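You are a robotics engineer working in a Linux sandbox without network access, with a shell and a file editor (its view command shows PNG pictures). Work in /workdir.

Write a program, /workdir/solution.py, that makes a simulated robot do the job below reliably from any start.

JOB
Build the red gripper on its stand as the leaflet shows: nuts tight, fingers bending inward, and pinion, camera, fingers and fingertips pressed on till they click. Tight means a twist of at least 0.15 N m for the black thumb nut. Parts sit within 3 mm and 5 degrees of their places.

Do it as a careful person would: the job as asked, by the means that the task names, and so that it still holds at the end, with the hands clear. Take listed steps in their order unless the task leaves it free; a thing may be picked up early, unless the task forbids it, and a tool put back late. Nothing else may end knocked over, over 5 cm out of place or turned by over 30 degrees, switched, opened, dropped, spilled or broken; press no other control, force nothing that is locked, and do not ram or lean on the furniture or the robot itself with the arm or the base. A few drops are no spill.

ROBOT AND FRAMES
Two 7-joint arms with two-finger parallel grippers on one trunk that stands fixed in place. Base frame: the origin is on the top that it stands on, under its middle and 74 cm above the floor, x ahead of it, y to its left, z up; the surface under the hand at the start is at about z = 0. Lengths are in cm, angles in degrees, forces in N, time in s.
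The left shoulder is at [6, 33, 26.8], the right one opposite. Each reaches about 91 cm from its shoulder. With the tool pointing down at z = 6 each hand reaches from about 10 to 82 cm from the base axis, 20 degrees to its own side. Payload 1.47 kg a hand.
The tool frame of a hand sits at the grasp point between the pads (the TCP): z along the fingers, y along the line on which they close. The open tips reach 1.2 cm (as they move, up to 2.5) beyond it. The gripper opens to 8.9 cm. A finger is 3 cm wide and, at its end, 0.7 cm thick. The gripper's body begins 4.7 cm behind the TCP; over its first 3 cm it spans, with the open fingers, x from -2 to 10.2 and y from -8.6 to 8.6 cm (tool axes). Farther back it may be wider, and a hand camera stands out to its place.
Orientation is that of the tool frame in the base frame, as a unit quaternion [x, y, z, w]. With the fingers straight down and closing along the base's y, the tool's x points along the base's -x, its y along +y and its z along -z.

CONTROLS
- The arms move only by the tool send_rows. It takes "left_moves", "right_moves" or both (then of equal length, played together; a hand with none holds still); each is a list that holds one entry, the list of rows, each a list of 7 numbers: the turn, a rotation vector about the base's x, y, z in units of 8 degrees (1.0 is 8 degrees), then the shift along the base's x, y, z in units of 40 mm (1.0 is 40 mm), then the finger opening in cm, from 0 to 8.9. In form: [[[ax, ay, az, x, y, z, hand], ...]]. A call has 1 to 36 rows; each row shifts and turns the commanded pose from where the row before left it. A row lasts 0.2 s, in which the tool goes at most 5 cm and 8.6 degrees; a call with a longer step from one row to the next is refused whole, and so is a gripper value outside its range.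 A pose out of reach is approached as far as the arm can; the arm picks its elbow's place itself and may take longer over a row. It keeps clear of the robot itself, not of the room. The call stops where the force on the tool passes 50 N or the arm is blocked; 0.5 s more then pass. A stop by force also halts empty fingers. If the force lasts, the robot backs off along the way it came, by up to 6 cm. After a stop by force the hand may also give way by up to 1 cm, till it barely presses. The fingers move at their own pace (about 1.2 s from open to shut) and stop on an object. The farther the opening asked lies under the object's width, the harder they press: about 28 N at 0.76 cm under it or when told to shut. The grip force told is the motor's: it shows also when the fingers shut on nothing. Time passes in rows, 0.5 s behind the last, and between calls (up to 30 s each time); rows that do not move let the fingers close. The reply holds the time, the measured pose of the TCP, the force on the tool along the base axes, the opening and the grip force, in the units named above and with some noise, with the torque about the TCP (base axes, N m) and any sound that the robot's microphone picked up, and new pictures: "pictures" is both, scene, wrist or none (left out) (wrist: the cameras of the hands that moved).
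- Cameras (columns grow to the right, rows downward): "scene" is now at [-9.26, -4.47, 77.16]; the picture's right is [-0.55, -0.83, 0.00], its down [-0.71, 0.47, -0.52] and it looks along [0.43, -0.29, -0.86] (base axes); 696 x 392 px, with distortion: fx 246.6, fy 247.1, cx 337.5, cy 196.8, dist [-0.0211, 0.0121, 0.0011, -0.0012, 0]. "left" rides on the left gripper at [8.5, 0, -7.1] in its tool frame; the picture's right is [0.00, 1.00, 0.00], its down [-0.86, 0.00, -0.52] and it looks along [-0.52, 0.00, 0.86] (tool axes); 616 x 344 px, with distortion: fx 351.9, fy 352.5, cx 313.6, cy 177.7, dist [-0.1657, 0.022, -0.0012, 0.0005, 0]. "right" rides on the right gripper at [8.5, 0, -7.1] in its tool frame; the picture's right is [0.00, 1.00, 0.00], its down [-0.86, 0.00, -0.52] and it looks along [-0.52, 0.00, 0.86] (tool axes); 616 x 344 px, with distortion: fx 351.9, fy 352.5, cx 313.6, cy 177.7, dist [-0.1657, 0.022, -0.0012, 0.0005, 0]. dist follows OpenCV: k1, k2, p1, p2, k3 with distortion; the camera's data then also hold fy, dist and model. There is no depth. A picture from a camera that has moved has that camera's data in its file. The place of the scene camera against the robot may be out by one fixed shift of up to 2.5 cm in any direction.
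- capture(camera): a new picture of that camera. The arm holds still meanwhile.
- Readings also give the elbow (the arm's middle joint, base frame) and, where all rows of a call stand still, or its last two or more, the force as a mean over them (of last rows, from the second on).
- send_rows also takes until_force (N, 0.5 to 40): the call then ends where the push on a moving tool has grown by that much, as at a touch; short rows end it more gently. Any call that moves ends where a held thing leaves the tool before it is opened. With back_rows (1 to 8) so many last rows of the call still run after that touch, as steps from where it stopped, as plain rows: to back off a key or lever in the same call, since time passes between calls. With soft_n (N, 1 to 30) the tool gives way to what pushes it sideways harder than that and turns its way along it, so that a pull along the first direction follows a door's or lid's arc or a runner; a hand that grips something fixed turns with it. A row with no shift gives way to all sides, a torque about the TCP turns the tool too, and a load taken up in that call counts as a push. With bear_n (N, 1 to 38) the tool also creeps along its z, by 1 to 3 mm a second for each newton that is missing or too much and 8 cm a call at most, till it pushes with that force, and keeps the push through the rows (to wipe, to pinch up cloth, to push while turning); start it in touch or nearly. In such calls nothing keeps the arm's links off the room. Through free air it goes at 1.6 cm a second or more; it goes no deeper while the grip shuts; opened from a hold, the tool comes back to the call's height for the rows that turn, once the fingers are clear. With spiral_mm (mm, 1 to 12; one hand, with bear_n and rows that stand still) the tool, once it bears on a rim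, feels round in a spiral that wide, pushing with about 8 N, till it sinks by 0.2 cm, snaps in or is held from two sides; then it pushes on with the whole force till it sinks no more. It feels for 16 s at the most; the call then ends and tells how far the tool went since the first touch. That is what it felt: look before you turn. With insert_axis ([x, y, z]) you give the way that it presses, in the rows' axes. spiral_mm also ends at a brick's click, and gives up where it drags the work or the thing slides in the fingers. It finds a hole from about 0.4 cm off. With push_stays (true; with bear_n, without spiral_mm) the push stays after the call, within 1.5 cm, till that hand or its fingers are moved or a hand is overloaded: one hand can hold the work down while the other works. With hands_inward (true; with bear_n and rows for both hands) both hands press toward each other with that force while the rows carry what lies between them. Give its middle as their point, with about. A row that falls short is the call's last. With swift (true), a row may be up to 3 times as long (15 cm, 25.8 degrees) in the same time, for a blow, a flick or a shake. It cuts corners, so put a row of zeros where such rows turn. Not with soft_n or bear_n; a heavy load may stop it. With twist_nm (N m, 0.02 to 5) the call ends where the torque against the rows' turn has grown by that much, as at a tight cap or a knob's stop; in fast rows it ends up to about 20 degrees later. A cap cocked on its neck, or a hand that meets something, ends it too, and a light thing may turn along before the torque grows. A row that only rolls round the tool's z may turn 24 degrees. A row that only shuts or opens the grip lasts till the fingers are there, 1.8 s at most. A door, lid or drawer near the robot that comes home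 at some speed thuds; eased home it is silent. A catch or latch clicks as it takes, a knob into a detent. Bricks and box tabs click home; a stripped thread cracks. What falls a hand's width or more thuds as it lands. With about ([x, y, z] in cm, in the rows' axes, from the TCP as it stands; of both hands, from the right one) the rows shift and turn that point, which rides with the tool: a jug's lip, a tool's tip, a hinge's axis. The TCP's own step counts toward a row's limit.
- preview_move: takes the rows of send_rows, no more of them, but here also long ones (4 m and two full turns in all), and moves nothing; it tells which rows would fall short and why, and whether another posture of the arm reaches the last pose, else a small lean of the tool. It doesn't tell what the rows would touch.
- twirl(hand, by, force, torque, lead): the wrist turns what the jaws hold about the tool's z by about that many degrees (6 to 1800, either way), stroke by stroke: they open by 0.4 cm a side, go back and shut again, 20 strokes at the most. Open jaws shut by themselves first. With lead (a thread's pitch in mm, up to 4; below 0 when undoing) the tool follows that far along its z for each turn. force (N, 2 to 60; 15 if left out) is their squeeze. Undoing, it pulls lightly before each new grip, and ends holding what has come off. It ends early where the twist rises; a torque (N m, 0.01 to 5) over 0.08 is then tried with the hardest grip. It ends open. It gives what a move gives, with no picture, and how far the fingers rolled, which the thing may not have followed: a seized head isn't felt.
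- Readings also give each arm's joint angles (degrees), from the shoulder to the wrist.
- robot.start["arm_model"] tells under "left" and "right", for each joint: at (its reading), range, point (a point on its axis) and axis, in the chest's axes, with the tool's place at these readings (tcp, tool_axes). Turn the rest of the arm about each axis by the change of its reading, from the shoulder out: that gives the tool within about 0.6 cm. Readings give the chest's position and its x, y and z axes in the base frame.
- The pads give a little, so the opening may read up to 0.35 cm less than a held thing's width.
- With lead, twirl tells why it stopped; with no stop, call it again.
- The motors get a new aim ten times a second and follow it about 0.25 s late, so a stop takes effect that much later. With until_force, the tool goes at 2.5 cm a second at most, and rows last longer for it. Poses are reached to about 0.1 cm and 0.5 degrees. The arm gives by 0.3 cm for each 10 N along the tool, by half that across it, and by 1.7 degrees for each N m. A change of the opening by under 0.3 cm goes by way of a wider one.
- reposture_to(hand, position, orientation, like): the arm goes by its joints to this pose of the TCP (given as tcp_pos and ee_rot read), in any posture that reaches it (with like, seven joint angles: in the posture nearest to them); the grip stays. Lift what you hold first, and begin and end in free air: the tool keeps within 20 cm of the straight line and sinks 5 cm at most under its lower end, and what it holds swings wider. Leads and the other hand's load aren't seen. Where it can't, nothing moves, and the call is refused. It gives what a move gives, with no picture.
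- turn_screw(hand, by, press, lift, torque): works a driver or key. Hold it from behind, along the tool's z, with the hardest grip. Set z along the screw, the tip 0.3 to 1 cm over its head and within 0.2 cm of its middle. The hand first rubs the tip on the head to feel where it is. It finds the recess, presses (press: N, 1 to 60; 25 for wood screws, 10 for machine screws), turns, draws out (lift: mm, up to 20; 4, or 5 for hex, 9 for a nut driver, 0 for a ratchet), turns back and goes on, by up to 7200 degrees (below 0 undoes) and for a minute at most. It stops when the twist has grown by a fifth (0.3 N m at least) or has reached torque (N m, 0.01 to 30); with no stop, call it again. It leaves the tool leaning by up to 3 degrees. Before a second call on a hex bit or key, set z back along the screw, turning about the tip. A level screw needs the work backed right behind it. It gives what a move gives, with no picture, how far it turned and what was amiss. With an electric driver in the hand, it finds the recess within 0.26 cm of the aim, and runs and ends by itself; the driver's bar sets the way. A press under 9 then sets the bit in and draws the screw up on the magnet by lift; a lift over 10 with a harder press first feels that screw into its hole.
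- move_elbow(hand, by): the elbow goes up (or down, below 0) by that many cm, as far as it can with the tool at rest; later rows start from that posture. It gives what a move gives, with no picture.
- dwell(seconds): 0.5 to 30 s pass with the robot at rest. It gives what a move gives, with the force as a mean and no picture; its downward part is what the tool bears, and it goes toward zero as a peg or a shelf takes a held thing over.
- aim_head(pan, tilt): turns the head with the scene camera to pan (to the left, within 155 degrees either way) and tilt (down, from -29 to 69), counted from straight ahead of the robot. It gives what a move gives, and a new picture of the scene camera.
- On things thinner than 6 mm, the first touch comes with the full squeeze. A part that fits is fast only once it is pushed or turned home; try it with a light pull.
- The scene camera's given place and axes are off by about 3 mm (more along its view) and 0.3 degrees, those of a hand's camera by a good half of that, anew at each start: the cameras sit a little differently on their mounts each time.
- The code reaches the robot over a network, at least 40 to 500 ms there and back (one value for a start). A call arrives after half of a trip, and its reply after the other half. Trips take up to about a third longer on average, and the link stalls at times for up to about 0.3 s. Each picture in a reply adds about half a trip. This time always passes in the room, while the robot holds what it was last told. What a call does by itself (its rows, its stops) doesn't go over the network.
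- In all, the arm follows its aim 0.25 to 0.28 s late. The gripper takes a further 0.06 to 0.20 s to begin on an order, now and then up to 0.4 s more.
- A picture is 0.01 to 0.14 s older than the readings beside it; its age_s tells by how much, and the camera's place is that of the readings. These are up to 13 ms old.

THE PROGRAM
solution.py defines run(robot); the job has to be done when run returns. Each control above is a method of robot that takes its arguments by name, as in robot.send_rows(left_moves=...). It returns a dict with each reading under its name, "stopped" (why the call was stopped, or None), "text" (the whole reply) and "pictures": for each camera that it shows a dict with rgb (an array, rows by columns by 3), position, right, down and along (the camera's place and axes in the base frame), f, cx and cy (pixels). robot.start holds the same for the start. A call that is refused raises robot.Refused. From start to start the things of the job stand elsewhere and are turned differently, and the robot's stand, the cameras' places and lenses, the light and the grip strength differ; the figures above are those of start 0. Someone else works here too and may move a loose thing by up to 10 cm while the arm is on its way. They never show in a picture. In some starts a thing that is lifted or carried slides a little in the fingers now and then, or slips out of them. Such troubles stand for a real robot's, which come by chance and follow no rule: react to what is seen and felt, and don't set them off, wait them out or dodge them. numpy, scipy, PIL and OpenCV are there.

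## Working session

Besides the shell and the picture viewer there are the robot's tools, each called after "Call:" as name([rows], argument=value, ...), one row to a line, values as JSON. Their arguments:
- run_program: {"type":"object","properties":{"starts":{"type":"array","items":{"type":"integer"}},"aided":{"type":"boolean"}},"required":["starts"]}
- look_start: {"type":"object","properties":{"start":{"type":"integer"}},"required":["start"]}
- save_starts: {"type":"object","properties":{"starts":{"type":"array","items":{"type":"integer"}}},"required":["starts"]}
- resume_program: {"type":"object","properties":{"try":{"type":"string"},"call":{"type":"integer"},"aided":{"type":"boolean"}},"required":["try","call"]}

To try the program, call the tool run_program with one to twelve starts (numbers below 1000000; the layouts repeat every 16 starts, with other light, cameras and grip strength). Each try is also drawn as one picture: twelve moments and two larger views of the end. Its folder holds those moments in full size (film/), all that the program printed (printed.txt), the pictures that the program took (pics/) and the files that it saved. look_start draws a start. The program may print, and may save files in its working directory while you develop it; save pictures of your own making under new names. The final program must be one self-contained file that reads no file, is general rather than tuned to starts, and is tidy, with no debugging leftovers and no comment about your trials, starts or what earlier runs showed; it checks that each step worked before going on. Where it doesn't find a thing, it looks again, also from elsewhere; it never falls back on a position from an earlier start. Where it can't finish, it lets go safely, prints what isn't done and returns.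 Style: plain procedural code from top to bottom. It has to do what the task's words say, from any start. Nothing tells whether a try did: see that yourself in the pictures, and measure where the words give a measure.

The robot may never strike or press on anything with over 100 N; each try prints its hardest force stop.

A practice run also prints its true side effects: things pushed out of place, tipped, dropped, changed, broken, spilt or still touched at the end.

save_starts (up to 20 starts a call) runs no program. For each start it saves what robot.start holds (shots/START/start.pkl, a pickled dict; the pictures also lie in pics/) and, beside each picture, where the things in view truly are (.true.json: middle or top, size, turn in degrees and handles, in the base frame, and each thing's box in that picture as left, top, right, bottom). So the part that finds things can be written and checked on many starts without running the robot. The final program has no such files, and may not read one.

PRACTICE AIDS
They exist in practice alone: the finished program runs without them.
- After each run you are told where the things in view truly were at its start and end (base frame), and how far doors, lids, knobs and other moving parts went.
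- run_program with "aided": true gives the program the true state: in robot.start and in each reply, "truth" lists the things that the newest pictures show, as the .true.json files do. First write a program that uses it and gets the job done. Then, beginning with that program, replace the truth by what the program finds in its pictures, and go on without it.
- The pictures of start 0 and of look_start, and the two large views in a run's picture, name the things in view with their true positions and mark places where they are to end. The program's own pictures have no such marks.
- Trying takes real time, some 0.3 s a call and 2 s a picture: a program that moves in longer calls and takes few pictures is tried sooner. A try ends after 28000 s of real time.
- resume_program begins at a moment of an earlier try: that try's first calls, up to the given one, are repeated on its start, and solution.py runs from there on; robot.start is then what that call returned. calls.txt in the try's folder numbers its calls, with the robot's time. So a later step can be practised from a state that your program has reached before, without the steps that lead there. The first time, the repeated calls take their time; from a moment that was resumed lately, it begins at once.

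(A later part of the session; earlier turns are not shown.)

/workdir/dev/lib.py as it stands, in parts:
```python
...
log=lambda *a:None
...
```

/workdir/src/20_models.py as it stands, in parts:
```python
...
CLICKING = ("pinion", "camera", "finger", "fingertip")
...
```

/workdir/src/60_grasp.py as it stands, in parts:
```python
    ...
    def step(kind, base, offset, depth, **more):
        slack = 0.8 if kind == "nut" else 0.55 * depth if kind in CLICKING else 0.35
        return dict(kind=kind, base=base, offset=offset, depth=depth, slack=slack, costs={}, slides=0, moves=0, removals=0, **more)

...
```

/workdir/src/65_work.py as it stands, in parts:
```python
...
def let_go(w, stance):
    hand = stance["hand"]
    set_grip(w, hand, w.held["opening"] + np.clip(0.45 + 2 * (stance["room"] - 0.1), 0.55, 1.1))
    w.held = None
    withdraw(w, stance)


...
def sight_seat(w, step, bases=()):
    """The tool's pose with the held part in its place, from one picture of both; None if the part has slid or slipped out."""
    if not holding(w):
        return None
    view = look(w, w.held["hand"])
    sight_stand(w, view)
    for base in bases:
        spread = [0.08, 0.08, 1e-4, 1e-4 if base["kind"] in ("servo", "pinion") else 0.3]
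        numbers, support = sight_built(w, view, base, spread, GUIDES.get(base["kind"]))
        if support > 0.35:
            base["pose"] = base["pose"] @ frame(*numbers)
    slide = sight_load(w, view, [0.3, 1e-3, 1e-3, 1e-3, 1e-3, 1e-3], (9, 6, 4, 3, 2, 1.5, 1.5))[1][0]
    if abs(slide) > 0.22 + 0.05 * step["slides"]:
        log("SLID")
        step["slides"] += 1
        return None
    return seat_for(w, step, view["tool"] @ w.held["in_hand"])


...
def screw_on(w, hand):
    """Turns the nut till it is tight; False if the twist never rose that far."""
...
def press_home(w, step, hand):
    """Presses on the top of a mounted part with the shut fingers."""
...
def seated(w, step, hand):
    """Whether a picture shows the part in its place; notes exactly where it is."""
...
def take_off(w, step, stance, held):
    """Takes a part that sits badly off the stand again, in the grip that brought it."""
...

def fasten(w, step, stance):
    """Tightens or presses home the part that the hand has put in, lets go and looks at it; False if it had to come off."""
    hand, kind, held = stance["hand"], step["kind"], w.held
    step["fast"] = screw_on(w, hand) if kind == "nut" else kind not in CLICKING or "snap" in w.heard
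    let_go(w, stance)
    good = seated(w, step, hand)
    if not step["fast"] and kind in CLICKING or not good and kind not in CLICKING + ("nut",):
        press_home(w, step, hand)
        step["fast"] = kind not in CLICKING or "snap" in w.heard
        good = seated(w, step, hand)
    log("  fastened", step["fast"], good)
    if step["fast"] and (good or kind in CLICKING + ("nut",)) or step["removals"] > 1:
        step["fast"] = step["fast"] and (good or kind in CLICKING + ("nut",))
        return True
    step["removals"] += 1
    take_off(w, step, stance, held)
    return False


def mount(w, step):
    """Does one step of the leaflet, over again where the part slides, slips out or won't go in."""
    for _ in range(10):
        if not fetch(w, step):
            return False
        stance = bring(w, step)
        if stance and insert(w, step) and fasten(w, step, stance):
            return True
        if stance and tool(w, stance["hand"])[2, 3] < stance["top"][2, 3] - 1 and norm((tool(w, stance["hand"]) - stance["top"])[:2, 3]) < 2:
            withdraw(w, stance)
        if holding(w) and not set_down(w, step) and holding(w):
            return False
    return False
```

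```bash
cd /workdir && sed -n 30,96p src/50_bench.py; cat src/55_find.py
```

```text
    w.bench = frame(yaw=yaws[(np.diff(rows) ** 2).sum(1).argmax()])
    w.bounds = np.percentile(carry(inverse(w.bench), points)[:, :2], [0.15, 99.85], axis=0)
    w.fixed.append(obstacle(box(-300, 300, w.bounds[1, 1] - 2, 400, -10, 300), w.bench))


def on_bench(w, points, margin=0.0):
    local = carry(inverse(w.bench), points)[..., :2]
    return ((local > w.bounds[0] + margin) & (local < w.bounds[1] - margin)).all(-1)


def clear_sight(w, view, points):
    """Which of these points the view shows, not hidden by the fingers, the robot or the leaflets."""
    local = carry(inverse(view["pose"]), points)
    shown = in_picture(view, pixels(view, local), 12) & (local[:, 2] > 3) & (np.abs(local[:, :2]).max(1) < 1.3 * local[:, 2])
    for planes, pose in view["blockers"]:
        back = inverse(pose)
        shown[shown] = ~hidden(planes, carry(back, local[shown]), back[:3, 3], 0.5)
    shown[shown] = ~hidden([thing["planes"] for thing in w.fixed], points[shown], view["pose"][:3, 3], 0.5)
    return shown


def viewpoints(w, hand, height, turns):
    """Free poses from which the hand's camera looks steeply down, with the arm's angles."""
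    poses = np.array([frame(*SHOULDERS[hand], height, bearing) @ frame(radius, 0, 0, 180 + turn) @ DOWN @ nudge(turn=(0, 18, 0))
                      for bearing in range(-150, 151, 15) for radius in (26, 36, 46, 56, 66) for turn in turns])
    poses = poses[on_bench(w, poses[:, :3, 3], -12)]
    angles, spare = postures(w, hand, poses)
    poses, angles = poses[spare > 4], angles[spare > 4]
    obstacles = surroundings(w)
    free = np.minimum(gaps(arm_balls(w, hand, angles)[1][:, 1:], obstacles), gaps(placed_balls(poses, hand_balls(WIDE)), obstacles)) > 2.5
    return list(zip(poses[free], angles[free]))


def survey(w, height, cells, turns=(0, 80, -80), enough=12):
    """Looks down on these cells of the bench; yields each view."""
    for hand in OTHER:
        options = []
        blank = dict(make_view(w.robot.start["pictures"][hand], np.eye(4)), blockers=[(finger_solids(WIDE), inverse(MOUNT))])
        for pose, angles in viewpoints(w, hand, height, turns):
            eye = pose @ MOUNT
            steep = norm(cells[:, :2] - eye[:2, 3]) < 0.9 * eye[2, 3]
            steep[steep] = clear_sight(w, dict(blank, pose=eye), cells[steep])
            options.append((pose, angles, steep))
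        yield hand, options


def sweep(w, height, cells, turns=(0, 80, -80), enough=8):
    options = dict(survey(w, height, cells, turns))
    wanted, hand = np.ones(len(cells), bool), w.busy or "left"
    own = {hand: (norm(cells[:, :2] - SHOULDERS[hand]) < norm(cells[:, :2] - SHOULDERS[OTHER[hand]]) + 10) for hand in OTHER}
    for hand, share in ((hand, own[hand]), (OTHER[hand], True), (hand, True)):
        while options[hand]:
            gains = np.array([(steep & wanted & share).sum() for pose, angles, steep in options[hand]])
            effort = np.array([np.abs((angles - joints(w, hand)) * [1, 1, 1, 1, 1, 1, 0.5]).max() for pose, angles, steep in options[hand]])
            if gains.max() < enough:
                break
            pose, angles, steep = options[hand].pop((gains / (120 + effort) * (gains >= enough)).argmax())
            use_arm(w, hand)
            if travel(w, hand, pose, angles):
                wanted &= ~steep
                yield look(w, hand)


def bench_cells(w):
    cells = np.dstack([*np.mgrid[-70:100:3, -110:111:3], np.full((57, 74), 1.0)]).reshape(-1, 3)
    reach = np.min([norm(cells[:, :2] - shoulder) for shoulder in SHOULDERS.values()], axis=0)
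    return cells[on_bench(w, cells, 1) & (reach < 76) & (depth_in([thing["planes"] for thing in w.fixed], cells) > 1)]
# ---------------------------------------------------------------- telling things from the bench

SCALE = 8

def shadow_of(solid, eye):
    """The outline on the bench that a solid covers as seen from the eye."""
    corners = solid.reshape(-1, 3)
    return eye[:2] + (corners[:, :2] - eye[:2]) * (eye[2] / np.maximum(eye[2] - corners[:, 2:], 0.3))


def paint(mask, low, scale, outlines):
    for outline in outlines:
        cv2.fillConvexPoly(mask, cv2.convexHull(np.int32((outline - low) * scale * 8)), 1, shift=3)
    return mask


def grown(mask, size):
    return cv2.dilate(np.uint8(mask), cv2.getStructuringElement(cv2.MORPH_ELLIPSE, (2 * size + 1, 2 * size + 1))) > 0


def smoothed(values, weight, size):
    """The local weighted mean, which falls back on the overall mean where there is little weight."""
    shrink = lambda a: cv2.GaussianBlur(cv2.resize(a, None, fx=0.25, fy=0.25, interpolation=cv2.INTER_AREA), (0, 0), size / 4)
    weight = np.float32(weight)
    total, mean = values * weight[..., None], np.average(values, axis=(0, 1), weights=weight + 1e-9)
    wide = (cv2.blur(shrink(total), (25, 25)) + 1e-3 * mean) / (cv2.blur(shrink(weight), (25, 25)) + 1e-3)[..., None]
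    return cv2.resize((shrink(total) + 0.03 * wide) / (shrink(weight) + 0.03)[..., None], values.shape[1::-1])


def open_bench(w, view, points):
    """Which of these points on the bench the view shows well enough, with nothing of the robot or the room before them."""
    eye, local = view["pose"][:3, 3], carry(inverse(view["pose"]), points)
    seen = (local[:, 2] > 0.5 * norm(local)) & on_bench(w, points, 1.2)
    for planes, pose in view["blockers"]:
        back = inverse(pose)
        seen[seen] = ~hidden(planes, carry(back, local[seen]), back[:3, 3], 0.22)
    seen[seen] = ~hidden([thing["planes"] for thing in w.fixed if thing["low"][2] < 40], points[seen], eye, 0.35)
    rays = (points - eye) / norm(points - eye)[:, None]
    for ball in view.get("arms", ()):
        seen &= (norm(np.cross(ball[:3] - eye, rays)) > ball[3]) | (rays @ (ball[:3] - eye) < 0)
    return seen


def morph(mask, how, size):
    return cv2.morphologyEx(np.uint8(mask), how, np.ones((size, size), np.uint8)) > 0


def lay_flat(w, view, scale=SCALE, spread=1.25):
    """The view as a map of the bench: each spot's shades against the bench's own, what stands out and what is seen."""
    eye, (height, width) = view["pose"][:3, 3], view["rgb"].shape[:2]
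    radius = max(spread * eye[2], 28)
    rim = on_level(view, [(u * width, v * height) for u in (0, 0.5, 1) for v in (0, 0.5, 1)], 0)[:, :2]
    low, high = np.maximum(rim.min(0), eye[:2] - radius), np.minimum(rim.max(0), eye[:2] + radius)
    x, y = np.meshgrid(*[np.arange(a, max(b, a + 8), 1 / scale) for a, b in zip(low, high)])
    points = np.dstack([x, y, 0 * x])
    spots, coarse = project(view, points), points[::3, ::3]
    seen = open_bench(w, view, coarse.reshape(-1, 3)).reshape(coarse.shape[:2]).repeat(3, 0).repeat(3, 1)[:len(x), :x.shape[1]]
    seen &= in_picture(view, spots, 1) & (norm(points[..., :2] - eye[:2]) < radius)
    built = [thing for thing in w.things if thing.get("built")]
    drift = stand_drift(w, view) if built else np.eye(4)
    covers = [outline for thing in built for outline in outlines_of(thing["kind"], drift @ thing["pose"], eye)]
    seen &= ~grown(paint(np.zeros(seen.shape, np.uint8), low, scale, covers), int(0.25 * scale))

    view["light"] = shades(view["rgb"], 0.45)[..., 0].copy()
    shade = sample(shades(view["rgb"], 0.8), spots)
    plain = seen & (np.abs(shade - w.bench_shade[view.get("hand")]) < [0.55, 0.09, 0.045]).all(-1)
    for size, limits in ((4, [0.25, 0.09, 0.045]), (1.5, [0.16, 0.07, 0.04]), (1, 9)):
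        ground = smoothed(shade, ~grown(~plain, 1), size * scale)
        plain = seen & (np.abs(shade - ground) < limits).all(-1)
    shade -= ground
    light, blue, green = sample(view["light"], spots) - ground[..., 0], shade[..., 1], shade[..., 2]
    hue = np.hypot(blue / np.where(blue > 0, 0.2, 0.115), green / 0.1)
    hue *= hue > 0.3 * cv2.dilate(hue, np.ones((5, 5), np.uint8))
    odd = seen & (np.hypot(light / np.where(light > 0, 0.22, 0.5), hue) > 1)

    across = carry(inverse(w.bench), points)[..., 1]
    pale = odd & (blue < -0.65) & (green > 0.1) & (light > -0.2)
    band = np.abs(across - w.stripe) < 2
    stripe = np.median(shade[band & pale], axis=0) if (band & pale).sum() > 12 * scale ** 2 else np.array([0.1, -1.1, 0.3])
    share = np.clip(shade @ stripe / (stripe @ stripe), 0, 1.12)
    painted = band & odd & (np.abs(shade - share[..., None] * stripe) < [0.27, 0.12, 0.08]).all(-1)
    painted &= grown(painted & (share > 0.6), 2)
    odd &= ~painted
    odd &= ~morph(grown(painted, 1), cv2.MORPH_OPEN, 7) | morph(odd, cv2.MORPH_OPEN, 3)
    odd = morph(morph(odd, cv2.MORPH_CLOSE, 3), cv2.MORPH_OPEN, 3)

    grey = (blue > -0.5) & (blue < 0.2) & (np.abs(green + 0.03) < 0.18)
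    tints = {"red": (blue < -0.55) & (green < 0.2 * blue), "green": (green > 0.14) & (blue > -1.5 * green),
             "yellow": (blue < -0.55) & (green > -0.08 * blue) & (green < -0.6 * blue),
             "purple": (green < -0.15) & (blue > -0.1), "grey": grey, "dark": grey & (light < -0.2)}
    return dict(view=view, low=low, scale=scale, points=points, seen=seen, bare=seen & ~odd & ~painted, odd=odd,
                painted=painted & ~odd, tints=tints, pale=across[pale],
                blockers=[(SHAPES[thing["kind"]]["planes"], drift @ thing["pose"]) for thing in built])


def stand_drift(w, view):
    """The small shift between the stand's known place and where this view shows it."""
    if clear_sight(w, view, carry(w.stand["pose"], STAND["solids"][0][1])).sum() < 2:
        return np.eye(4)
    pose, support = fit_standing([view], STAND, w.stand["pose"], built_blockers(w, w.stand), (0.2, 0.2, 0.2), (4, 2, 1.5))
    return pose @ inverse(w.stand["pose"]) if support > 0.4 else np.eye(4)


def on_map(flat, layer, points):
    spots = (points[..., :2] - flat["low"]) * flat["scale"]
    inside = ((spots >= 0) & (spots < flat["seen"].shape[::-1])).all(-1)
    return inside & (sample(np.uint8(layer) * 255, spots) > 127)


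def learn_bench(w, views):
    """The bench's colour in each hand's camera, and where its painted line runs, so that neither is taken for a thing."""
    for hand in OTHER:
        pictures = [view["rgb"] for view in views if view["hand"] == hand] + [w.robot.start["pictures"][hand]["rgb"]]
        shade = np.vstack([shades(rgb, 1.5)[::4, ::4].reshape(-1, 3) for rgb in pictures])
        w.bench_shade[hand] = np.median(shade[shade[:, 1] >= np.percentile(shade[:, 1], 75)], axis=0)
    across = np.concatenate([lay_flat(w, view, 3)["pale"] for view in views])
    counts, edges = np.histogram(across, np.arange(w.bounds[0, 1], w.bounds[1, 1], 0.25))
    w.stripe = edges[np.convolve(counts, np.ones(7), "same").argmax()] + 0.125


def covered_map(w, layers):
    """A map in the bench's frame: 1 where something covers the bench, -1 where a picture shows it bare, else 0."""
    x, y = np.meshgrid(np.arange(-170, 170, 0.5), np.arange(w.bounds[0, 1], w.bounds[1, 1] + 12, 0.5))
    points, covered = carry(w.bench, np.dstack([x, y, 0 * x])), np.zeros(x.shape, np.float32)
    for flats in layers:
        covered[np.any([on_map(flat, flat["odd"], points) for flat in flats], axis=0)] = 1
        covered[np.any([on_map(flat, flat["bare"] | flat["painted"], points) for flat in flats], axis=0)] = -1
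    return points, covered


def covered_rectangles(w, points, covered, length, depth, yaws, count):
    """The poses of the rectangles of this size that fit the covered patches best, with the share that is covered."""
    grid = np.dstack([*np.mgrid[-26:26.1:0.5, -26:26.1:0.5][::-1], np.zeros((105, 105))])
    scores = []
    for yaw in yaws:
        outside = (np.abs(carry(frame(yaw=-yaw), grid)[..., :2]) - [length / 2, depth / 2]).max(-1)
        total = lambda layer, mask: cv2.filter2D(np.float32(layer), -1, np.float32(mask), borderType=cv2.BORDER_CONSTANT)
        scores.append((total(np.minimum(covered, 3 * covered), outside < 0)
                       + total(covered < 0, (outside > 0) & (outside < 2))) / (outside < 0).sum())
    score, turn = np.max(scores, axis=0), np.argmax(scores, axis=0)
    for _ in range(count):
        best = np.unravel_index(score.argmax(), score.shape)
        yield frame(*points[best], yaw_of(w.bench) + yaws[turn[best]]), score[best]
        score[norm(points - points[best]) < 0.8 * length] = -9


def find_leaflets(w, views):
    flats = [lay_flat(w, view, 4, 1.6) for view in views]
    points, covered = covered_map(w, [[lay_flat(w, view, 2, 2.2) for view in w.overviews], flats])
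    for pose, share in covered_rectangles(w, points, covered, 42.6, 18.6, np.arange(-30, 31, 1.5), 3):
        if share > 0.5:
            pose = fit_standing(views, LEAFLET, pose @ frame(y=-9.3), spread=(1, 1, 2), reaches=(9, 6, 4))[0]
            w.fixed.append(obstacle(LEAFLET["solids"][0], pose))


def find_stand(w, views):
    """The pose of the gripper's stand, or None."""
    points, covered = covered_map(w, [[lay_flat(w, view, 4, 1.4) for view in views]])
    best, most = None, 0.55
    for pose, share in covered_rectangles(w, points, covered, 17.2, 11.3, np.arange(-90, 90, 3.0), 4):
        corners = carry(pose, STAND["solids"][0][1])
        nearest = sorted(views, key=lambda view: (-clear_sight(w, view, corners).sum(), norm(view["pose"][:3, 3] - pose[:3, 3])))
        for view, turn in [(view, turn) for view in nearest[:2] for turn in (0, 180)]:
            found, support = fit_standing([view], STAND, pose @ frame(yaw=turn), reaches=(8, 6, 4, 3, 2, 1.5))
            if share > 0.3 and support > most:
                best, most = found, support
    return best


def resting_poses(kind):
    """The ways in which a part can lie on the bench, upright first."""
    corners, poses = SHAPES[kind]["corners"], [np.eye(4)]
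    middle = corners.mean(0) * [1, 1, 0] + [0, 0, SHAPES[kind]["points"][:, 2].mean()]
    for plane in faces(corners):
        down, base = plane[:3], corners[np.abs(corners @ plane[:3] + plane[3]) < 0.02]
        pose = np.eye(4)
        pose[:3, :3] = Rotation.align_vectors([[0, 0, -1]], [down])[0].as_matrix()
        pose[2, 3] = -plane[3]
        outline = cv2.convexHull(np.float32(carry(pose, base)[:, :2]))
        steady = cv2.pointPolygonTest(outline, tuple(map(float, carry(pose, middle)[:2])), True) > (-0.1 if kind in ROUND else 0.1)
        alike = [-known[2, :3] for known in poses]
        if kind in TWO_WAY:
            alike += [known * [-1, -1, 1] for known in alike]
        if kind in REVERSIBLE:
            alike += [-known for known in alike]
        if steady and all(abs(down[2] - known[2]) > 0.08 if kind in ROUND else down @ known < 0.97 for known in alike):
            poses.append(pose)
    return poses


RESTS = {kind: resting_poses(kind) for kind in TINTS}


def outlines_of(kind, pose, eye):
    return [shadow_of(carry(pose, solid), eye) for solid in SHAPES[kind]["solids"]]


def middle_of(kind, pose):
    corners = SHAPES[kind]["corners"]
    return carry(pose, (corners.min(0) + corners.max(0)) / 2)


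def sure_outlines(kind, pose, eye):
    """The outlines that are sure to stand out; a sleeve's sides mirror the bench."""
    if kind == "sleeve" and abs(pose[2, 2]) > 0.99:
        return [shadow_of(max(carry(pose, SHAPES[kind]["solids"][0]), key=lambda end: end[0, 2]), eye)]
    return outlines_of(kind, pose, eye)


def likeness(patch, kind, pose):
    """How well the part's outline at this pose agrees with the patch of the map."""
    sure, whole = (paint(np.zeros(patch["blob"].shape, np.uint8), patch["low"], SCALE, outlines(kind, pose, patch["eye"])) > 0
                   for outlines in (sure_outlines, outlines_of))
    shown = sure & ~patch["unseen"]
    if shown.sum() < max(0.4 * sure.sum(), 10):
        return 0.0
    spill = (patch["blob"] & grown(whole, 7) & ~grown(whole, 2)).sum()
    return patch[kind][shown].sum() / (shown.sum() + 1.5 * spill) * (shown.sum() / sure.sum()) ** 0.5


def placings(patch, kind, rest):
    """The few poses of a part, resting in this way, that cover the patch best."""
    upright = rest[2, 2] > 0.99
    yaws = [0] if kind in ROUND and abs(rest[2, 2]) > 0.99 else range(0, 180 if upright and kind in TWO_WAY else 360, 10)
    spot, found = np.argwhere(patch["blob"]).mean(0)[::-1] / SCALE + patch["low"], []
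    for yaw in yaws:
        pose = frame(yaw=yaw) @ rest
        middle = middle_of(kind, pose)
        shrink = 1 - middle[2] / patch["eye"][2]
        pose = frame(*(patch["eye"][:2] + (spot - patch["eye"][:2]) * shrink - middle[:2])) @ pose
        outlines = sure_outlines(kind, pose, patch["eye"])
        shrink = 1 - (2 * middle[2] if kind == "sleeve" else middle[2]) / patch["eye"][2]
        low, high = np.vstack(outlines).min(0) - 0.8, np.vstack(outlines).max(0) + 0.8
        size = np.int32((high - low) * SCALE)[::-1]
        if (size > patch["blob"].shape).any():
            return []
        mask = paint(np.zeros(size, np.uint8), low, SCALE, outlines)
        score = (cv2.matchTemplate(patch[kind], np.float32(mask), cv2.TM_CCORR)
                 - 0.5 * cv2.matchTemplate(np.float32(patch["blob"]), np.float32(grown(mask, 5) & ~grown(mask, 1)), cv2.TM_CCORR)) / mask.sum()
        best, at = cv2.minMaxLoc(score)[1::2]
        found.append((best, frame(*((patch["low"] + np.array(at) / SCALE - low) * shrink)) @ pose))
    peaks = []
    for (before, _), (score, pose), (after, _) in zip(found[-1:] + found, found, found[1:] + found[:1]):
        if score >= max(before, after):
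            middle = middle_of(kind, pose)[:2]
            peaks.append((score, frame(*middle, 0, 5 * (after - before) / (2 * score - before - after + 1e-6)) @ frame(*-middle) @ pose))
    peaks.sort(key=lambda pair: -pair[0])
    return [pose for score, pose in peaks[:4] if score > max(0.3, peaks[0][0] - 0.15)]


def markings(flat, kind, pose):
    """Above 0 where the picture shows the marks that set this part apart from others of its size, below 0 where not."""
    view, eye = flat["view"], flat["view"]["pose"][:3, 3]
    light = lambda points: sample(view["light"], project(view, carry(pose, points)))
    tinted = lambda tint, points: on_map(flat, flat["tints"][tint], shadow_of(carry(pose, points), eye)).mean()
    if pose[2, 2] < 0.99:
        return 0.0
    steps = [(np.median(light(first)) - np.median(light(second)), low, high) for first, second, low, high in CONTRASTS.get(kind, ())]
    if kind == "sleeve" and tinted("grey", ring(0.5, 2.19)) < 0.5:
        return -0.6
    if steps:
        return 0.2 * (kind == "camera") - sum(min(0.6, 4 * max(0, low - step, step - high)) for step, low, high in steps)
    if kind == "pinion":
        teeth = np.abs(np.fft.rfft(light(loop(circle(0.96, corners=96), 0.86))))[16:25].max() / 48
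        return min(0.25, 3 * teeth - 0.1)
    if kind == "driver":
        fins = np.abs(np.fft.rfft(light(np.linspace([0, -1.6, 3.16], [0, 1.6, 3.16], 48))))[7:10].max() / 24
        sides = max(tinted("green", np.linspace([x, -1.4, 1.2], [x, 1.4, 1.2], 9)) for x in (-0.58, 0.58))
        return min(0.25, 3 * fins + 0.7 * sides - 0.2) - tinted("green", np.linspace([0, -1.4, 3.16], [0, 1.4, 3.16], 9))
    if kind == "servo":
        return -0.3 * (tinted("dark", loop(rectangle(-1.5, 0, -0.7, 0.7), 3.36)) < 1)
    return 0.0


def name_blob(flat, blob, kinds, tipped):
    """The part that explains this blob best, or None."""
    rows, columns = np.nonzero(blob)
    area, margin = len(rows) / SCALE ** 2, int((2.5 + 0.35 * np.sqrt(len(rows)) / SCALE) * SCALE)
    corner = np.array([columns.min(), rows.min()]) - margin
    cut = lambda layer: np.pad(layer, margin)[rows.min():rows.max() + 2 * margin, columns.min():columns.max() + 2 * margin]
    patch = dict(blob=cut(blob), unseen=~cut(flat["bare"] | flat["odd"]), low=flat["low"] + corner / SCALE, eye=flat["view"]["pose"][:3, 3])
    sharpness = flat["view"]["focal"][0] / norm(flat["points"][blob].mean(0) - patch["eye"])
    best, scores = None, {}
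    for kind in kinds:
        tinted = np.any([flat["tints"][tint] for tint in TINTS[kind]], axis=0)
        size = np.sort(np.ptp(SHAPES[kind]["corners"], axis=0))
        if tinted[blob].mean() < 0.25 or not 0.2 * size[0] * size[1] < area < 7 * size[1] * size[2] + 6:
            continue
        patch[kind] = np.float32(cut(np.where(flat["odd"], np.where(blob & tinted, 1, 0.1), 0)
                                     + flat["bare"] * (-0.3 if kind in ("sleeve", "driver") else -1)))
        for rest in RESTS[kind] if kind in tipped else RESTS[kind][:1]:
            for pose in placings(patch, kind, rest):
                if likeness(patch, kind, pose) < 0.3:
                    continue
                pose, support = fit_standing([flat["view"]], SHAPES[kind], pose, flat["blockers"], reaches=np.maximum([0.3 * sharpness, 0.15 * sharpness, 0, 0], [3, 2, 1.5, 1.5]))
                agreement = likeness(patch, kind, pose)
                marks = markings(flat, kind, pose)
                score = 0.5 * agreement + support + marks - 0.08 * (rest[2, 2] < 0.99)
                scores[kind] = max(score, scores.get(kind, 0))
                if best is None or score > best["score"]:
                    best = dict(kind=kind, pose=pose, scores=scores, score=score, agreement=agreement, support=support, sharpness=sharpness, marks=marks)
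    return best


def cover_of(flat, kind, pose):
    """The spots of the map that a part at this pose covers."""
    outlines = outlines_of(kind, pose, flat["view"]["pose"][:3, 3])
    return paint(np.zeros(flat["odd"].shape, np.uint8), flat["low"], flat["scale"], outlines) > 0


def parts_in(flat, tipped=()):
    """The parts that this map shows."""
    found, left = [], flat["odd"].copy()
    for _ in range(3):
        count, labels = cv2.connectedComponents(np.uint8(grown(left, 2) | flat["painted"] & grown(left, 7)))
        for label in range(1, count):
            blob = (labels == label) & left
            part = name_blob(flat, blob, TINTS, tipped) if blob.sum() > 0.7 * SCALE ** 2 else None
            if part and part["score"] > 0.85 and part["support"] > 0.4:
                left &= ~grown(cover_of(flat, part["kind"], part["pose"]), 4)
                found.append(part)
            else:
                left &= ~blob
        left = morph(left, cv2.MORPH_OPEN, 5)
    return found


# ---------------------------------------------------------------- keeping track of what is where

GRID = np.dstack([*np.mgrid[-80:110:0.5, -120:120:0.5], np.zeros((380, 480))])


def add_thing(w, thing):
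    thing["obstacles"] = [obstacle(solid, thing["pose"]) for solid in SHAPES[thing["kind"]]["solids"]]
    w.things = [other for other in w.things if other is not thing] + [thing]
    return thing


def forget(w, thing):
    w.things = [other for other in w.things if other is not thing]


def note_clutter(w, flat):
    """Marks on the ground map where the bench is bare (-1) and where something unnamed stands (1)."""
    named = np.any([cover_of(flat, thing["kind"], thing["pose"]) for thing in w.things], axis=0)
    strange = morph(flat["odd"] & ~grown(named, 5), cv2.MORPH_OPEN, 5)
    count, labels = cv2.connectedComponents(np.uint8(on_map(flat, strange, GRID)))
    for label in range(1, count):
        blob = labels == label
        w.ground[blob & (w.ground == 0) if (w.ground[blob] > 0).any() else blob] = 1
    w.ground[on_map(flat, (flat["bare"] | flat["painted"]) & ~grown(strange, 1) | named, GRID)] = -1
    count, labels, stats = cv2.connectedComponentsWithStats(np.uint8(w.ground > 0))[:3]
    w.clutter = []
    for label in np.flatnonzero(stats[1:, cv2.CC_STAT_AREA] > 2) + 1:
        middle, size, yaw = cv2.minAreaRect(np.float32(GRID[labels == label][:, :2]))
        length, width = np.array(size) / 2 + 0.4
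        w.clutter.append(obstacle(box(-length, length, -width, width, 0, min(10, 2.4 * min(length, width))), frame(*middle, 0, yaw)))


def follow(w, flat, thing):
    """The known part as this view shows it, fitted from its known pose."""
    view, kind = flat["view"], thing["kind"]
    sharpness = view["focal"][0] / norm(thing["pose"][:3, 3] - view["pose"][:3, 3])
    blockers = flat["blockers"] + [(SHAPES[other["kind"]]["planes"], other["pose"]) for other in w.things if other is not thing
                                   and not other.get("built") and norm(other["pose"][:3, 3] - thing["pose"][:3, 3]) < 10]
    pose, support = max((fit_standing([view], SHAPES[kind], thing["pose"], blockers, (1, 1, 10), (reach * sharpness, 4, 3, 2, 1.5))
                         for reach in (0.25, 0.5)), key=lambda pair: pair[1])
    marks = markings(flat, kind, pose) * (0.3 if kind == "sleeve" else 1)
    return dict(kind=kind, pose=pose, support=support, marks=marks, agreement=0.7, score=0.35 + support + marks,
                scores={kind: 0.35 + support + marks}, sharpness=sharpness)


def notice(w, view):
    """Brings the list of loose things up to date with this view; returns the parts that it shows."""
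    flat, found = lay_flat(w, view), []
    for thing in [thing for thing in w.things if not thing.get("built")]:
        cover, corners = cover_of(flat, thing["kind"], thing["pose"]), carry(thing["pose"], SHAPES[thing["kind"]]["corners"])
        if not cover.any() or clear_sight(w, view, corners).mean() < 0.6:
            continue
        if flat["odd"][cover].mean() < 0.15 and (flat["bare"] | flat["painted"])[cover].mean() > 0.6:
            forget(w, thing)
            w.hints.append((thing["kind"], thing["pose"][:3, 3]))
        elif norm(thing["pose"][:3, 3] - view["pose"][:3, 3]) < 25:
            found.append(follow(w, flat, thing))
    found = [part for part in found if part["score"] > 0.8] + parts_in(flat, w.tipped)
    for part in found:
        part["merit"] = part["score"] + 0.025 * min(part["sharpness"], 20)
        inside = carry(part["pose"], SHAPES[part["kind"]]["points"]) * [1, 1, 0.3] + [0, 0, 0.2]
        rivals = [thing for thing in w.things if not thing.get("built")
                  and (norm((middle_of(thing["kind"], thing["pose"]) - middle_of(part["kind"], part["pose"]))[:2]) < 1.4
                       or (depth_in([solid["planes"] for solid in thing["obstacles"]], inside) < 0).mean() > 0.2)]
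        stale = lambda thing: part["sharpness"] > 14 and thing["kind"] == part["kind"] and all(thing is not new for new in found)
        if all(stale(thing) or part["merit"] > thing["merit"] for thing in rivals):
            for thing in rivals:
                forget(w, thing)
            add_thing(w, part)
    note_clutter(w, flat)
    return [part for part in found if any(part is thing for thing in w.things)]
```

```bash
cd /workdir && python3 - <<'E'
p='src/65_work.py'; s=open(p).read()
a=s.index('def fasten'); b=s.index('def mount')
s=s[:a]+'''def fasten(w, step, stance):
    """Tightens or presses home the part that the hand has put in, lets go and looks at it; False if it had to come off."""
    hand, kind, held = stance["hand"], step["kind"], w.held
    tight = kind == "nut" and screw_on(w, hand)
    let_go(w, stance)
    in_place = seated(w, step, hand)
    if kind in CLICKING and "snap" not in w.heard:
        press_home(w, step, hand)
        in_place = seated(w, step, hand)
    step["fast"] = tight if kind == "nut" else "snap" in w.heard if kind in CLICKING else in_place
    log("  fastened", step["fast"], in_place)
    if step["fast"] or in_place or step["removals"] > 1:
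        return True
    step["removals"] += 1
    take_off(w, step, stance, held)
    return False


'''+s[b:]
s=s.replace('''spread = [0.08, 0.08, 1e-4, 1e-4 if base["kind"] in ("servo", "pinion") else 0.3]''','''spread = [0.12, 0.08, 1e-4, 1e-4 if base["kind"] in ("servo", "pinion") else 0.3]''')
open(p,'w').write(s)
E
cat dev/t26.py dev/par.sh dev/lib.py
```

```text
exec(open('/workdir/dev/sv.py').read())
N=[0]
def put(w,h,pose,a):
    w.read.update({h+'_tcp_pos':pose[:3,3].copy(),h+'_ee_rot':Rotation.from_matrix(pose[:3,:3]).as_quat(),h+'_joint angles':np.array(a),'stopped':None}); w.aim[h]=pose; N[0]+=1
def jump(w,h,pose,a): put(w,h,pose,a); return True
def play(w,h,poses,**k):
    a=joints(w,h)
    for p in poses: a=postures(w,h,p,seed=a)[0][0]
    put(w,h,poses[-1],a); w.read[h+'_gripper_width']=w.grip[h]; return w.read
for s in map(int,sys.argv[1:]):
    w=pickle.load(open(f'/tmp/det{s}.pkl','rb')); w.busy=None; w.rest={}; t0=time.time(); w.read=dict(w.read); w.aim={h:tool(w,h) for h in OTHER}; w.grip={h:WIDE for h in OTHER}; w.calibrated=set(OTHER); N[0]=0
    use_arm(w,'left'); use_arm(w,'right'); out=f'{s}: {w.rest["left"].round()[[0,1]]} {w.rest["right"].round()[[0,1]]}'
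    for step in leaflet_steps(w.stand):
        L=candidates(w,step['kind']); w.shunned=[]; kind=step['kind']
        if not mounting_costs(w,step,0) and not mounting_costs(w,step,1): out+=f" NOMOUNT-{kind}"
        elif L:
            for attempt in range(4):
                p=plan_pick(w,step,L[0]); at=L[0]['pose'][:2,3].round().astype(int)
                if p is None: out+=f" NOPICK-{kind}{at}"; break
                h=p['hand']
                if not hover(w,p): out+=f" NOHOVER-{kind}{at}{h[0]}{p['top_angles'].round()}"; continue
                if p['total']>15 or not p['direct'] or abs(p['angles'][4])>60: out+=f" {'' if p['direct'] else 'RE-'}{kind}{at}[{h[0]} J1={p['angles'][0]:.0f} J5={p['angles'][4]:.0f} {p['key'][2:]} r{p['room']:.1f} {p['total']:.0f}]"
                set_grip(w,h,p['width']); forget(w,L[0]); w.held=dict(kind=kind,hand=h,width=p['width'],opening=p['width'],in_hand=inverse(p['pose'])@L[0]['pose'])
                if p['direct']:
                    if not bring(w,step): out+=f" NOBRING-{kind}{h[0]}"
                elif not set_down(w,step): out+=f" NOSET-{kind}"
                else: forget(w,w.things[-1])
                w.held=None; break
        else: out+=' MISSING-'+kind
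        if L: forget(w,L[0])
        step.update(pose=goal_of(step),built=True); add_thing(w,step)
    print(out,f'{N[0]} moves {time.time()-t0:.0f}s')
#!/bin/bash
export OMP_NUM_THREADS=1
python3 $1 0 1 2 3 4 5 6 7 > /tmp/o1 2>&1 &
python3 $1 8 9 10 11 12 13 14 15 > /tmp/o2 2>&1
wait; cat /tmp/o1 /tmp/o2
import glob,sys,pickle,types
sys.path.insert(0,'/workdir/dev')
for _f in sorted(glob.glob('/workdir/src/*.py')): exec(compile(open(_f).read(),_f,'exec'))
from cam import crop,grid,load
log=lambda *a:None
def fake(s):
    d=pickle.load(open(f'/workdir/shots/{s}/start.pkl','rb'))
    return types.SimpleNamespace(arm_model=d['arm_model'],chest=np.array(d['chest position']),read=d)
def draw(view,m,pose,im,M=None,col=(0,255,0),blockers=(),r=12):
    loc=inverse(view['pose'])@pose; idx=edge_points(view,m,loc,blockers); uv=pixels(view,carry(loc,m['points'][idx]))
    if M is not None: uv=uv@M[:,:2].T+M[:,2]
    for u in uv: cv2.circle(im,(int(u[0]*16),int(u[1]*16)),r,col,-1,cv2.LINE_AA,4)
    return im
```

```bash
cd /workdir && cat dev/sv.py | head -30; sed -i "s/w.calibrated=set(OTHER); N\[0\]=0/w.calibrated=set(OTHER); N[0]=0/; s/w.read=dict(w.read); w.aim=/w.read=dict(w.read); w.offsets={h:[np.zeros(3)] for h in OTHER}; w.aim=/" dev/t26.py; time dev/par.sh dev/t26.py | cut -c1-700
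```

```text
exec(open('/workdir/dev/lib.py').read())
def survey_data(s):
    p=[x for x in glob.glob(f'/workdir/runs/0[01][09]_start{s}') if x.split('/')[-1][:3] in('009','010')][0]
    d=pickle.load(open(p+'/views.pkl','rb'))
    for v in d['views']+d['overviews']: v['tone']=cv2.GaussianBlur(np.sqrt(v['rgb'].astype(np.float32)+10),(0,0),0.6)
    w=fake(s); w.bench,w.bounds,w.overviews=d['bench'],d['bounds'],d['overviews']; w.things=[]; w.held=None
    w.fixed=[obstacle(x) for x in trunk_solids()]+[obstacle(box(-300,300,w.bounds[1,1]-2,400,-10,300),w.bench)]
    return w,d['views']
import json,time
np.set_printoptions(precision=2,suppress=True,linewidth=200)
def prepared(s):
    w,vs=survey_data(s); w.stripe=999; w.robot=types.SimpleNamespace(start=w.read)
    for v in w.overviews: v['arms']=np.vstack([np.vstack([arm_balls(w,h,joints(w,h))[1][0],[[*carry(tool(w,h),[2,0,-7]),11],[*SHOULDERS[h],27,9]]]) for h in OTHER])
    sh=shades(w.overviews[-1]['rgb'],1.5).reshape(-1,3); w.bench_shade={None:np.median(sh[sh[:,1]>np.percentile(sh[:,1],85)],0)}
    learn_bench(w,vs); n=len(w.fixed); w.dbg=[]; find_leaflets(w,vs); w.stand=find_stand(w,vs); print(s,len(w.fixed)-n,w.stand[:2,3],round(yaw_of(w.stand),1),w.dbg)
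    w.stand=add_thing(w,dict(kind='stand',pose=w.stand,built=True)); w.hints=[]; w.tipped=set(); w.shunned=[]
    return w,vs
NAMES={'servo motor':'servo','motor driver':'driver','spacer sleeve':'sleeve','guide deck':'deck','slotted cover':'cover','toothed slider':'slider','black thumb nut':'nut','brass pinion':'pinion','gripper finger':'finger','rubber fingertip':'fingertip'}
def truth(s):
    out={}
    for f in glob.glob(f'/workdir/shots/{s}/pics/*.true.json'):
        for t in json.load(open(f))['things']:
            if t['name'] in NAMES: out[tuple(t['centre'])]=(NAMES[t['name']],np.array(t['centre']),t['yaw'])
    return list(out.values())
0: [-100.   -3.] [-100.   -3.] sleeve[ 22 -43][r J1=-41 J5=18 (-15, 0.45, 0.7) r0.5 16] sleeve[ 10 -46][r J1=-32 J5=165 (0, 0, 0) r1.4 14] RE-sleeve[ 17 -25][r J1=35 J5=1 (-30, 0, 0) r3.7 17] MISSING-pinion RE-slider[ 20 -32][r J1=17 J5=-12 (-30, 0, 0) r4.0 17] RE-nut[ 10 -42][r J1=-62 J5=-1 (-30, 0, 0) r1.8 20] 114 moves 26s
1: [-100.   -3.] [-100.   -3.] driver[21 36][l J1=31 J5=166 (0, 0, 0) r1.6 15] sleeve[ 7 21][r J1=86 J5=27 (-15, 0, 0) r1.6 15] RE-nut[12 24][l J1=51 J5=3 (-30, 0, 0) r2.5 18] 127 moves 38s
2: [-100.   -3.] [-100.   -3.] slider[20 37][l J1=28 J5=165 (0, 0, 0.7) r1.4 15] finger[20 19][r J1=77 J5=-7 (-15, 0, 0) r0.8 19] 128 moves 25s
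3: [-100.   -3.] [-100.   -3.] servo[ 17 -25][l J1=79 J5=6 (15, 0, 0) r1.4 15] nut[ 23 -34][l J1=76 J5=-0 (0, 0, 0.7) r0.1 21] RE-finger[  7 -21][r J1=87 J5=-2 (-30, 0, 0) r0.4 25] 128 moves 27s
4: [-100.   -3.] [-100.   -3.] RE-deck[ 2 48][l J1=-88 J5=-15 (-30, 0, 0) r3.2 18] RE-slider[24 43][l J1=-20 J5=-19 (15, 0, 0) r4.0 16] RE-finger[17 10][l J1=64 J5=-0 (0, 0, 0) r1.4 21] fingertip[11 -1][r J1=76 J5=28 (-15, 0, 0) r0.6 16] 125 moves 40s
5: [-100.   -3.] [ 20. -21.] fingertip[14 24][r J1=78 J5=20 (-15, 0, 0) r1.0 15] NOHOVER-fingertip[ -5 -10]r[115. -32.   0. 170.  -0.  43. -95.] fingertip[ -5 -10][l J1=56 J5=-15 (-15, 0, 0) r2.6 20] 126 moves 40s
6: [-100.   -3.] [-100.   -3.] servo[ 16 -25][l J1=76 J5=18 (-15, 0, 0) r1.6 18] RE-sleeve[ 7 -4][r J1=73 J5=55 (-30, 0, 0) r0.5 24] nut[ 21 -39][r J1=18 J5=172 (0, 0, 0) r1.9 15] RE-fingertip[ 11 -41][r J1=-79 J5=10 (-30, 0.9, 0) r0.7 24] 128 moves 30s
7: [-100.   -3.] [ 20. -21.] sleeve[66 23][l J1=14 J5=-22 (15, -0.9, 0) r0.3 17] MISSING-pinion fingertip[26 24][r J1=73 J5=-8 (-15, 0, 0.7) r0.6 17] 110 moves 27s
8: [-100.   -3.] [ 20. -21.] MISSING-pinion slider[-11   4][l J1=125 J5=-34 (-15, 0, 0) r0.5 26] RE-nut[15 25][r J1=76 J5=17 (-15, 0, 0) r1.0 19] finger[ 6 21][r J1=92 J5=-26 (-15, 0, 0) r1.5 19] 119 moves 27s
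9: [-100.   -3.] [-100.   -3.] servo[ 11 -20][l J1=85 J5=-10 (-15, 0, 0) r3.3 20] RE-pinion[  6 -23][l J1=86 J5=-79 (-30, -0.45, 0) r0.6 28] RE-nut[ 23 -44][r J1=-59 J5=36 (30, -0.9, 0) r0.2 23] RE-fingertip[ 19 -36][r J1=-62 J5=32 (45, -0.45, 0) r0.4 23] 129 moves 30s
10: [-100.   -3.] [ 20. -21.] servo[20 33][l J1=43 J5=163 (0, 0, 0) r1.5 15] slider[ 8 -5][l J1=81 J5=20 (-15, 0.45, 0.7) r0.6 17] nut[ 1 20][r J1=95 J5=0 (0, 0, 0) r0.8 16] finger[18 14][l J1=66 J5=-33 (-15, 0, 0) r0.5 16] 116 moves 27s
11: [-100.   -3.] [-100.   -3.] servo[ 7 51][l J1=-84 J5=-3 (-15, 0, 0) r4.0 16] NOPICK-pinion[10 26] RE-nut[  8 -22][l J1=84 J5=26 (-15, 0.45, 0) r0.8 22] RE-nut[31 11][l J1=36 J5=17 (-15, 0, 0) r0.5 16] camera[16 22][r J1=80 J5=-0 (0, -0.45, 0) r0.6 18] finger[10 21][r J1=85 J5=-9 (-15, 0, 0) r2.2 19] 116 moves 40s
12: [-100.   -3.] [-100.   -3.] sleeve[20 39][l J1=-22 J5=-3 (-15, 0.45, 0) r0.9 15] slider[ 12 -21][l J1=38 J5=-55 (-15, 0, 0) r2.4 17] RE-nut[36 16][l J1=25 J5=12 (-15, 0, 0) r0.7 14] camera[19 36][r J1=75 J5=18 (-15, 0, 0) r2.6 16] fingertip[23 14][r J1=75 J5=-26 (-15, 0, 0.7) r0.8 16] 117 moves 27s
13: [-100.   -3.] [-100.   -3.] RE-nut[ 13 -23][r J1=49 J5=5 (-30, 0, 0) r3.5 17] 115 moves 40s
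14: [-100.   -3.] [-100.   -3.] servo[ 5 14][r J1=91 J5=-0 (0, 0, 0) r3.6 16] sleeve[10  2][r J1=78 J5=24 (15, 0, 0) r0.2 17] NOHOVER-sleeve[-4 21]r[ 61.  32.  45. 106. -28.  53. -60.] sleeve[-4 21][r J1=52 J5=-37 (15, 0, 0) r1.6 19] sleeve[28 40][r J1=75 J5=-7 (15, 0, 0) r1.4 15] MISSING-pinion slider[  5 -18][l J1=92 J5=-0 (0, 0, 0) r1.4 17] slider[17 45][l J1=-8 J5=170 (0, 0, 0.7) r3.3 17] RE-nut[ 17 -35][l J1=77 J5=18 (-15, 0, 0) r0.8 20] fingertip[ 11 -21][l J1=85 J5=18 (-15, 0, 0) r1.5 15] 116 moves 46s
15: [-100.   -3.] [ 20. -21.] sleeve[14 22][r J1=82 J5=0 (0, 0, 0) r1.0 15] cover[ 19 -25][l J1=78 J5=0 (0, -0.9, 0) r0.4 17] NOHOVER-nut[-6 -6]r[ 120.  -35.    0.  174.  -18.   30. -130.] NOHOVER-nut[-6 -6]r[138. -25.   0. 167. -46.  44. -61.] NOHOVER-nut[-6 -6]l[ 62.  34.  45. 104. -10.  79.  32.] NOHOVER-nut[-6 -6]r[ 120.  -35.    0.  174.  -18.   30. -130.] 121 moves 36s
real	4m33.712s
user	8m33.757s
sys	0m0.709s
```

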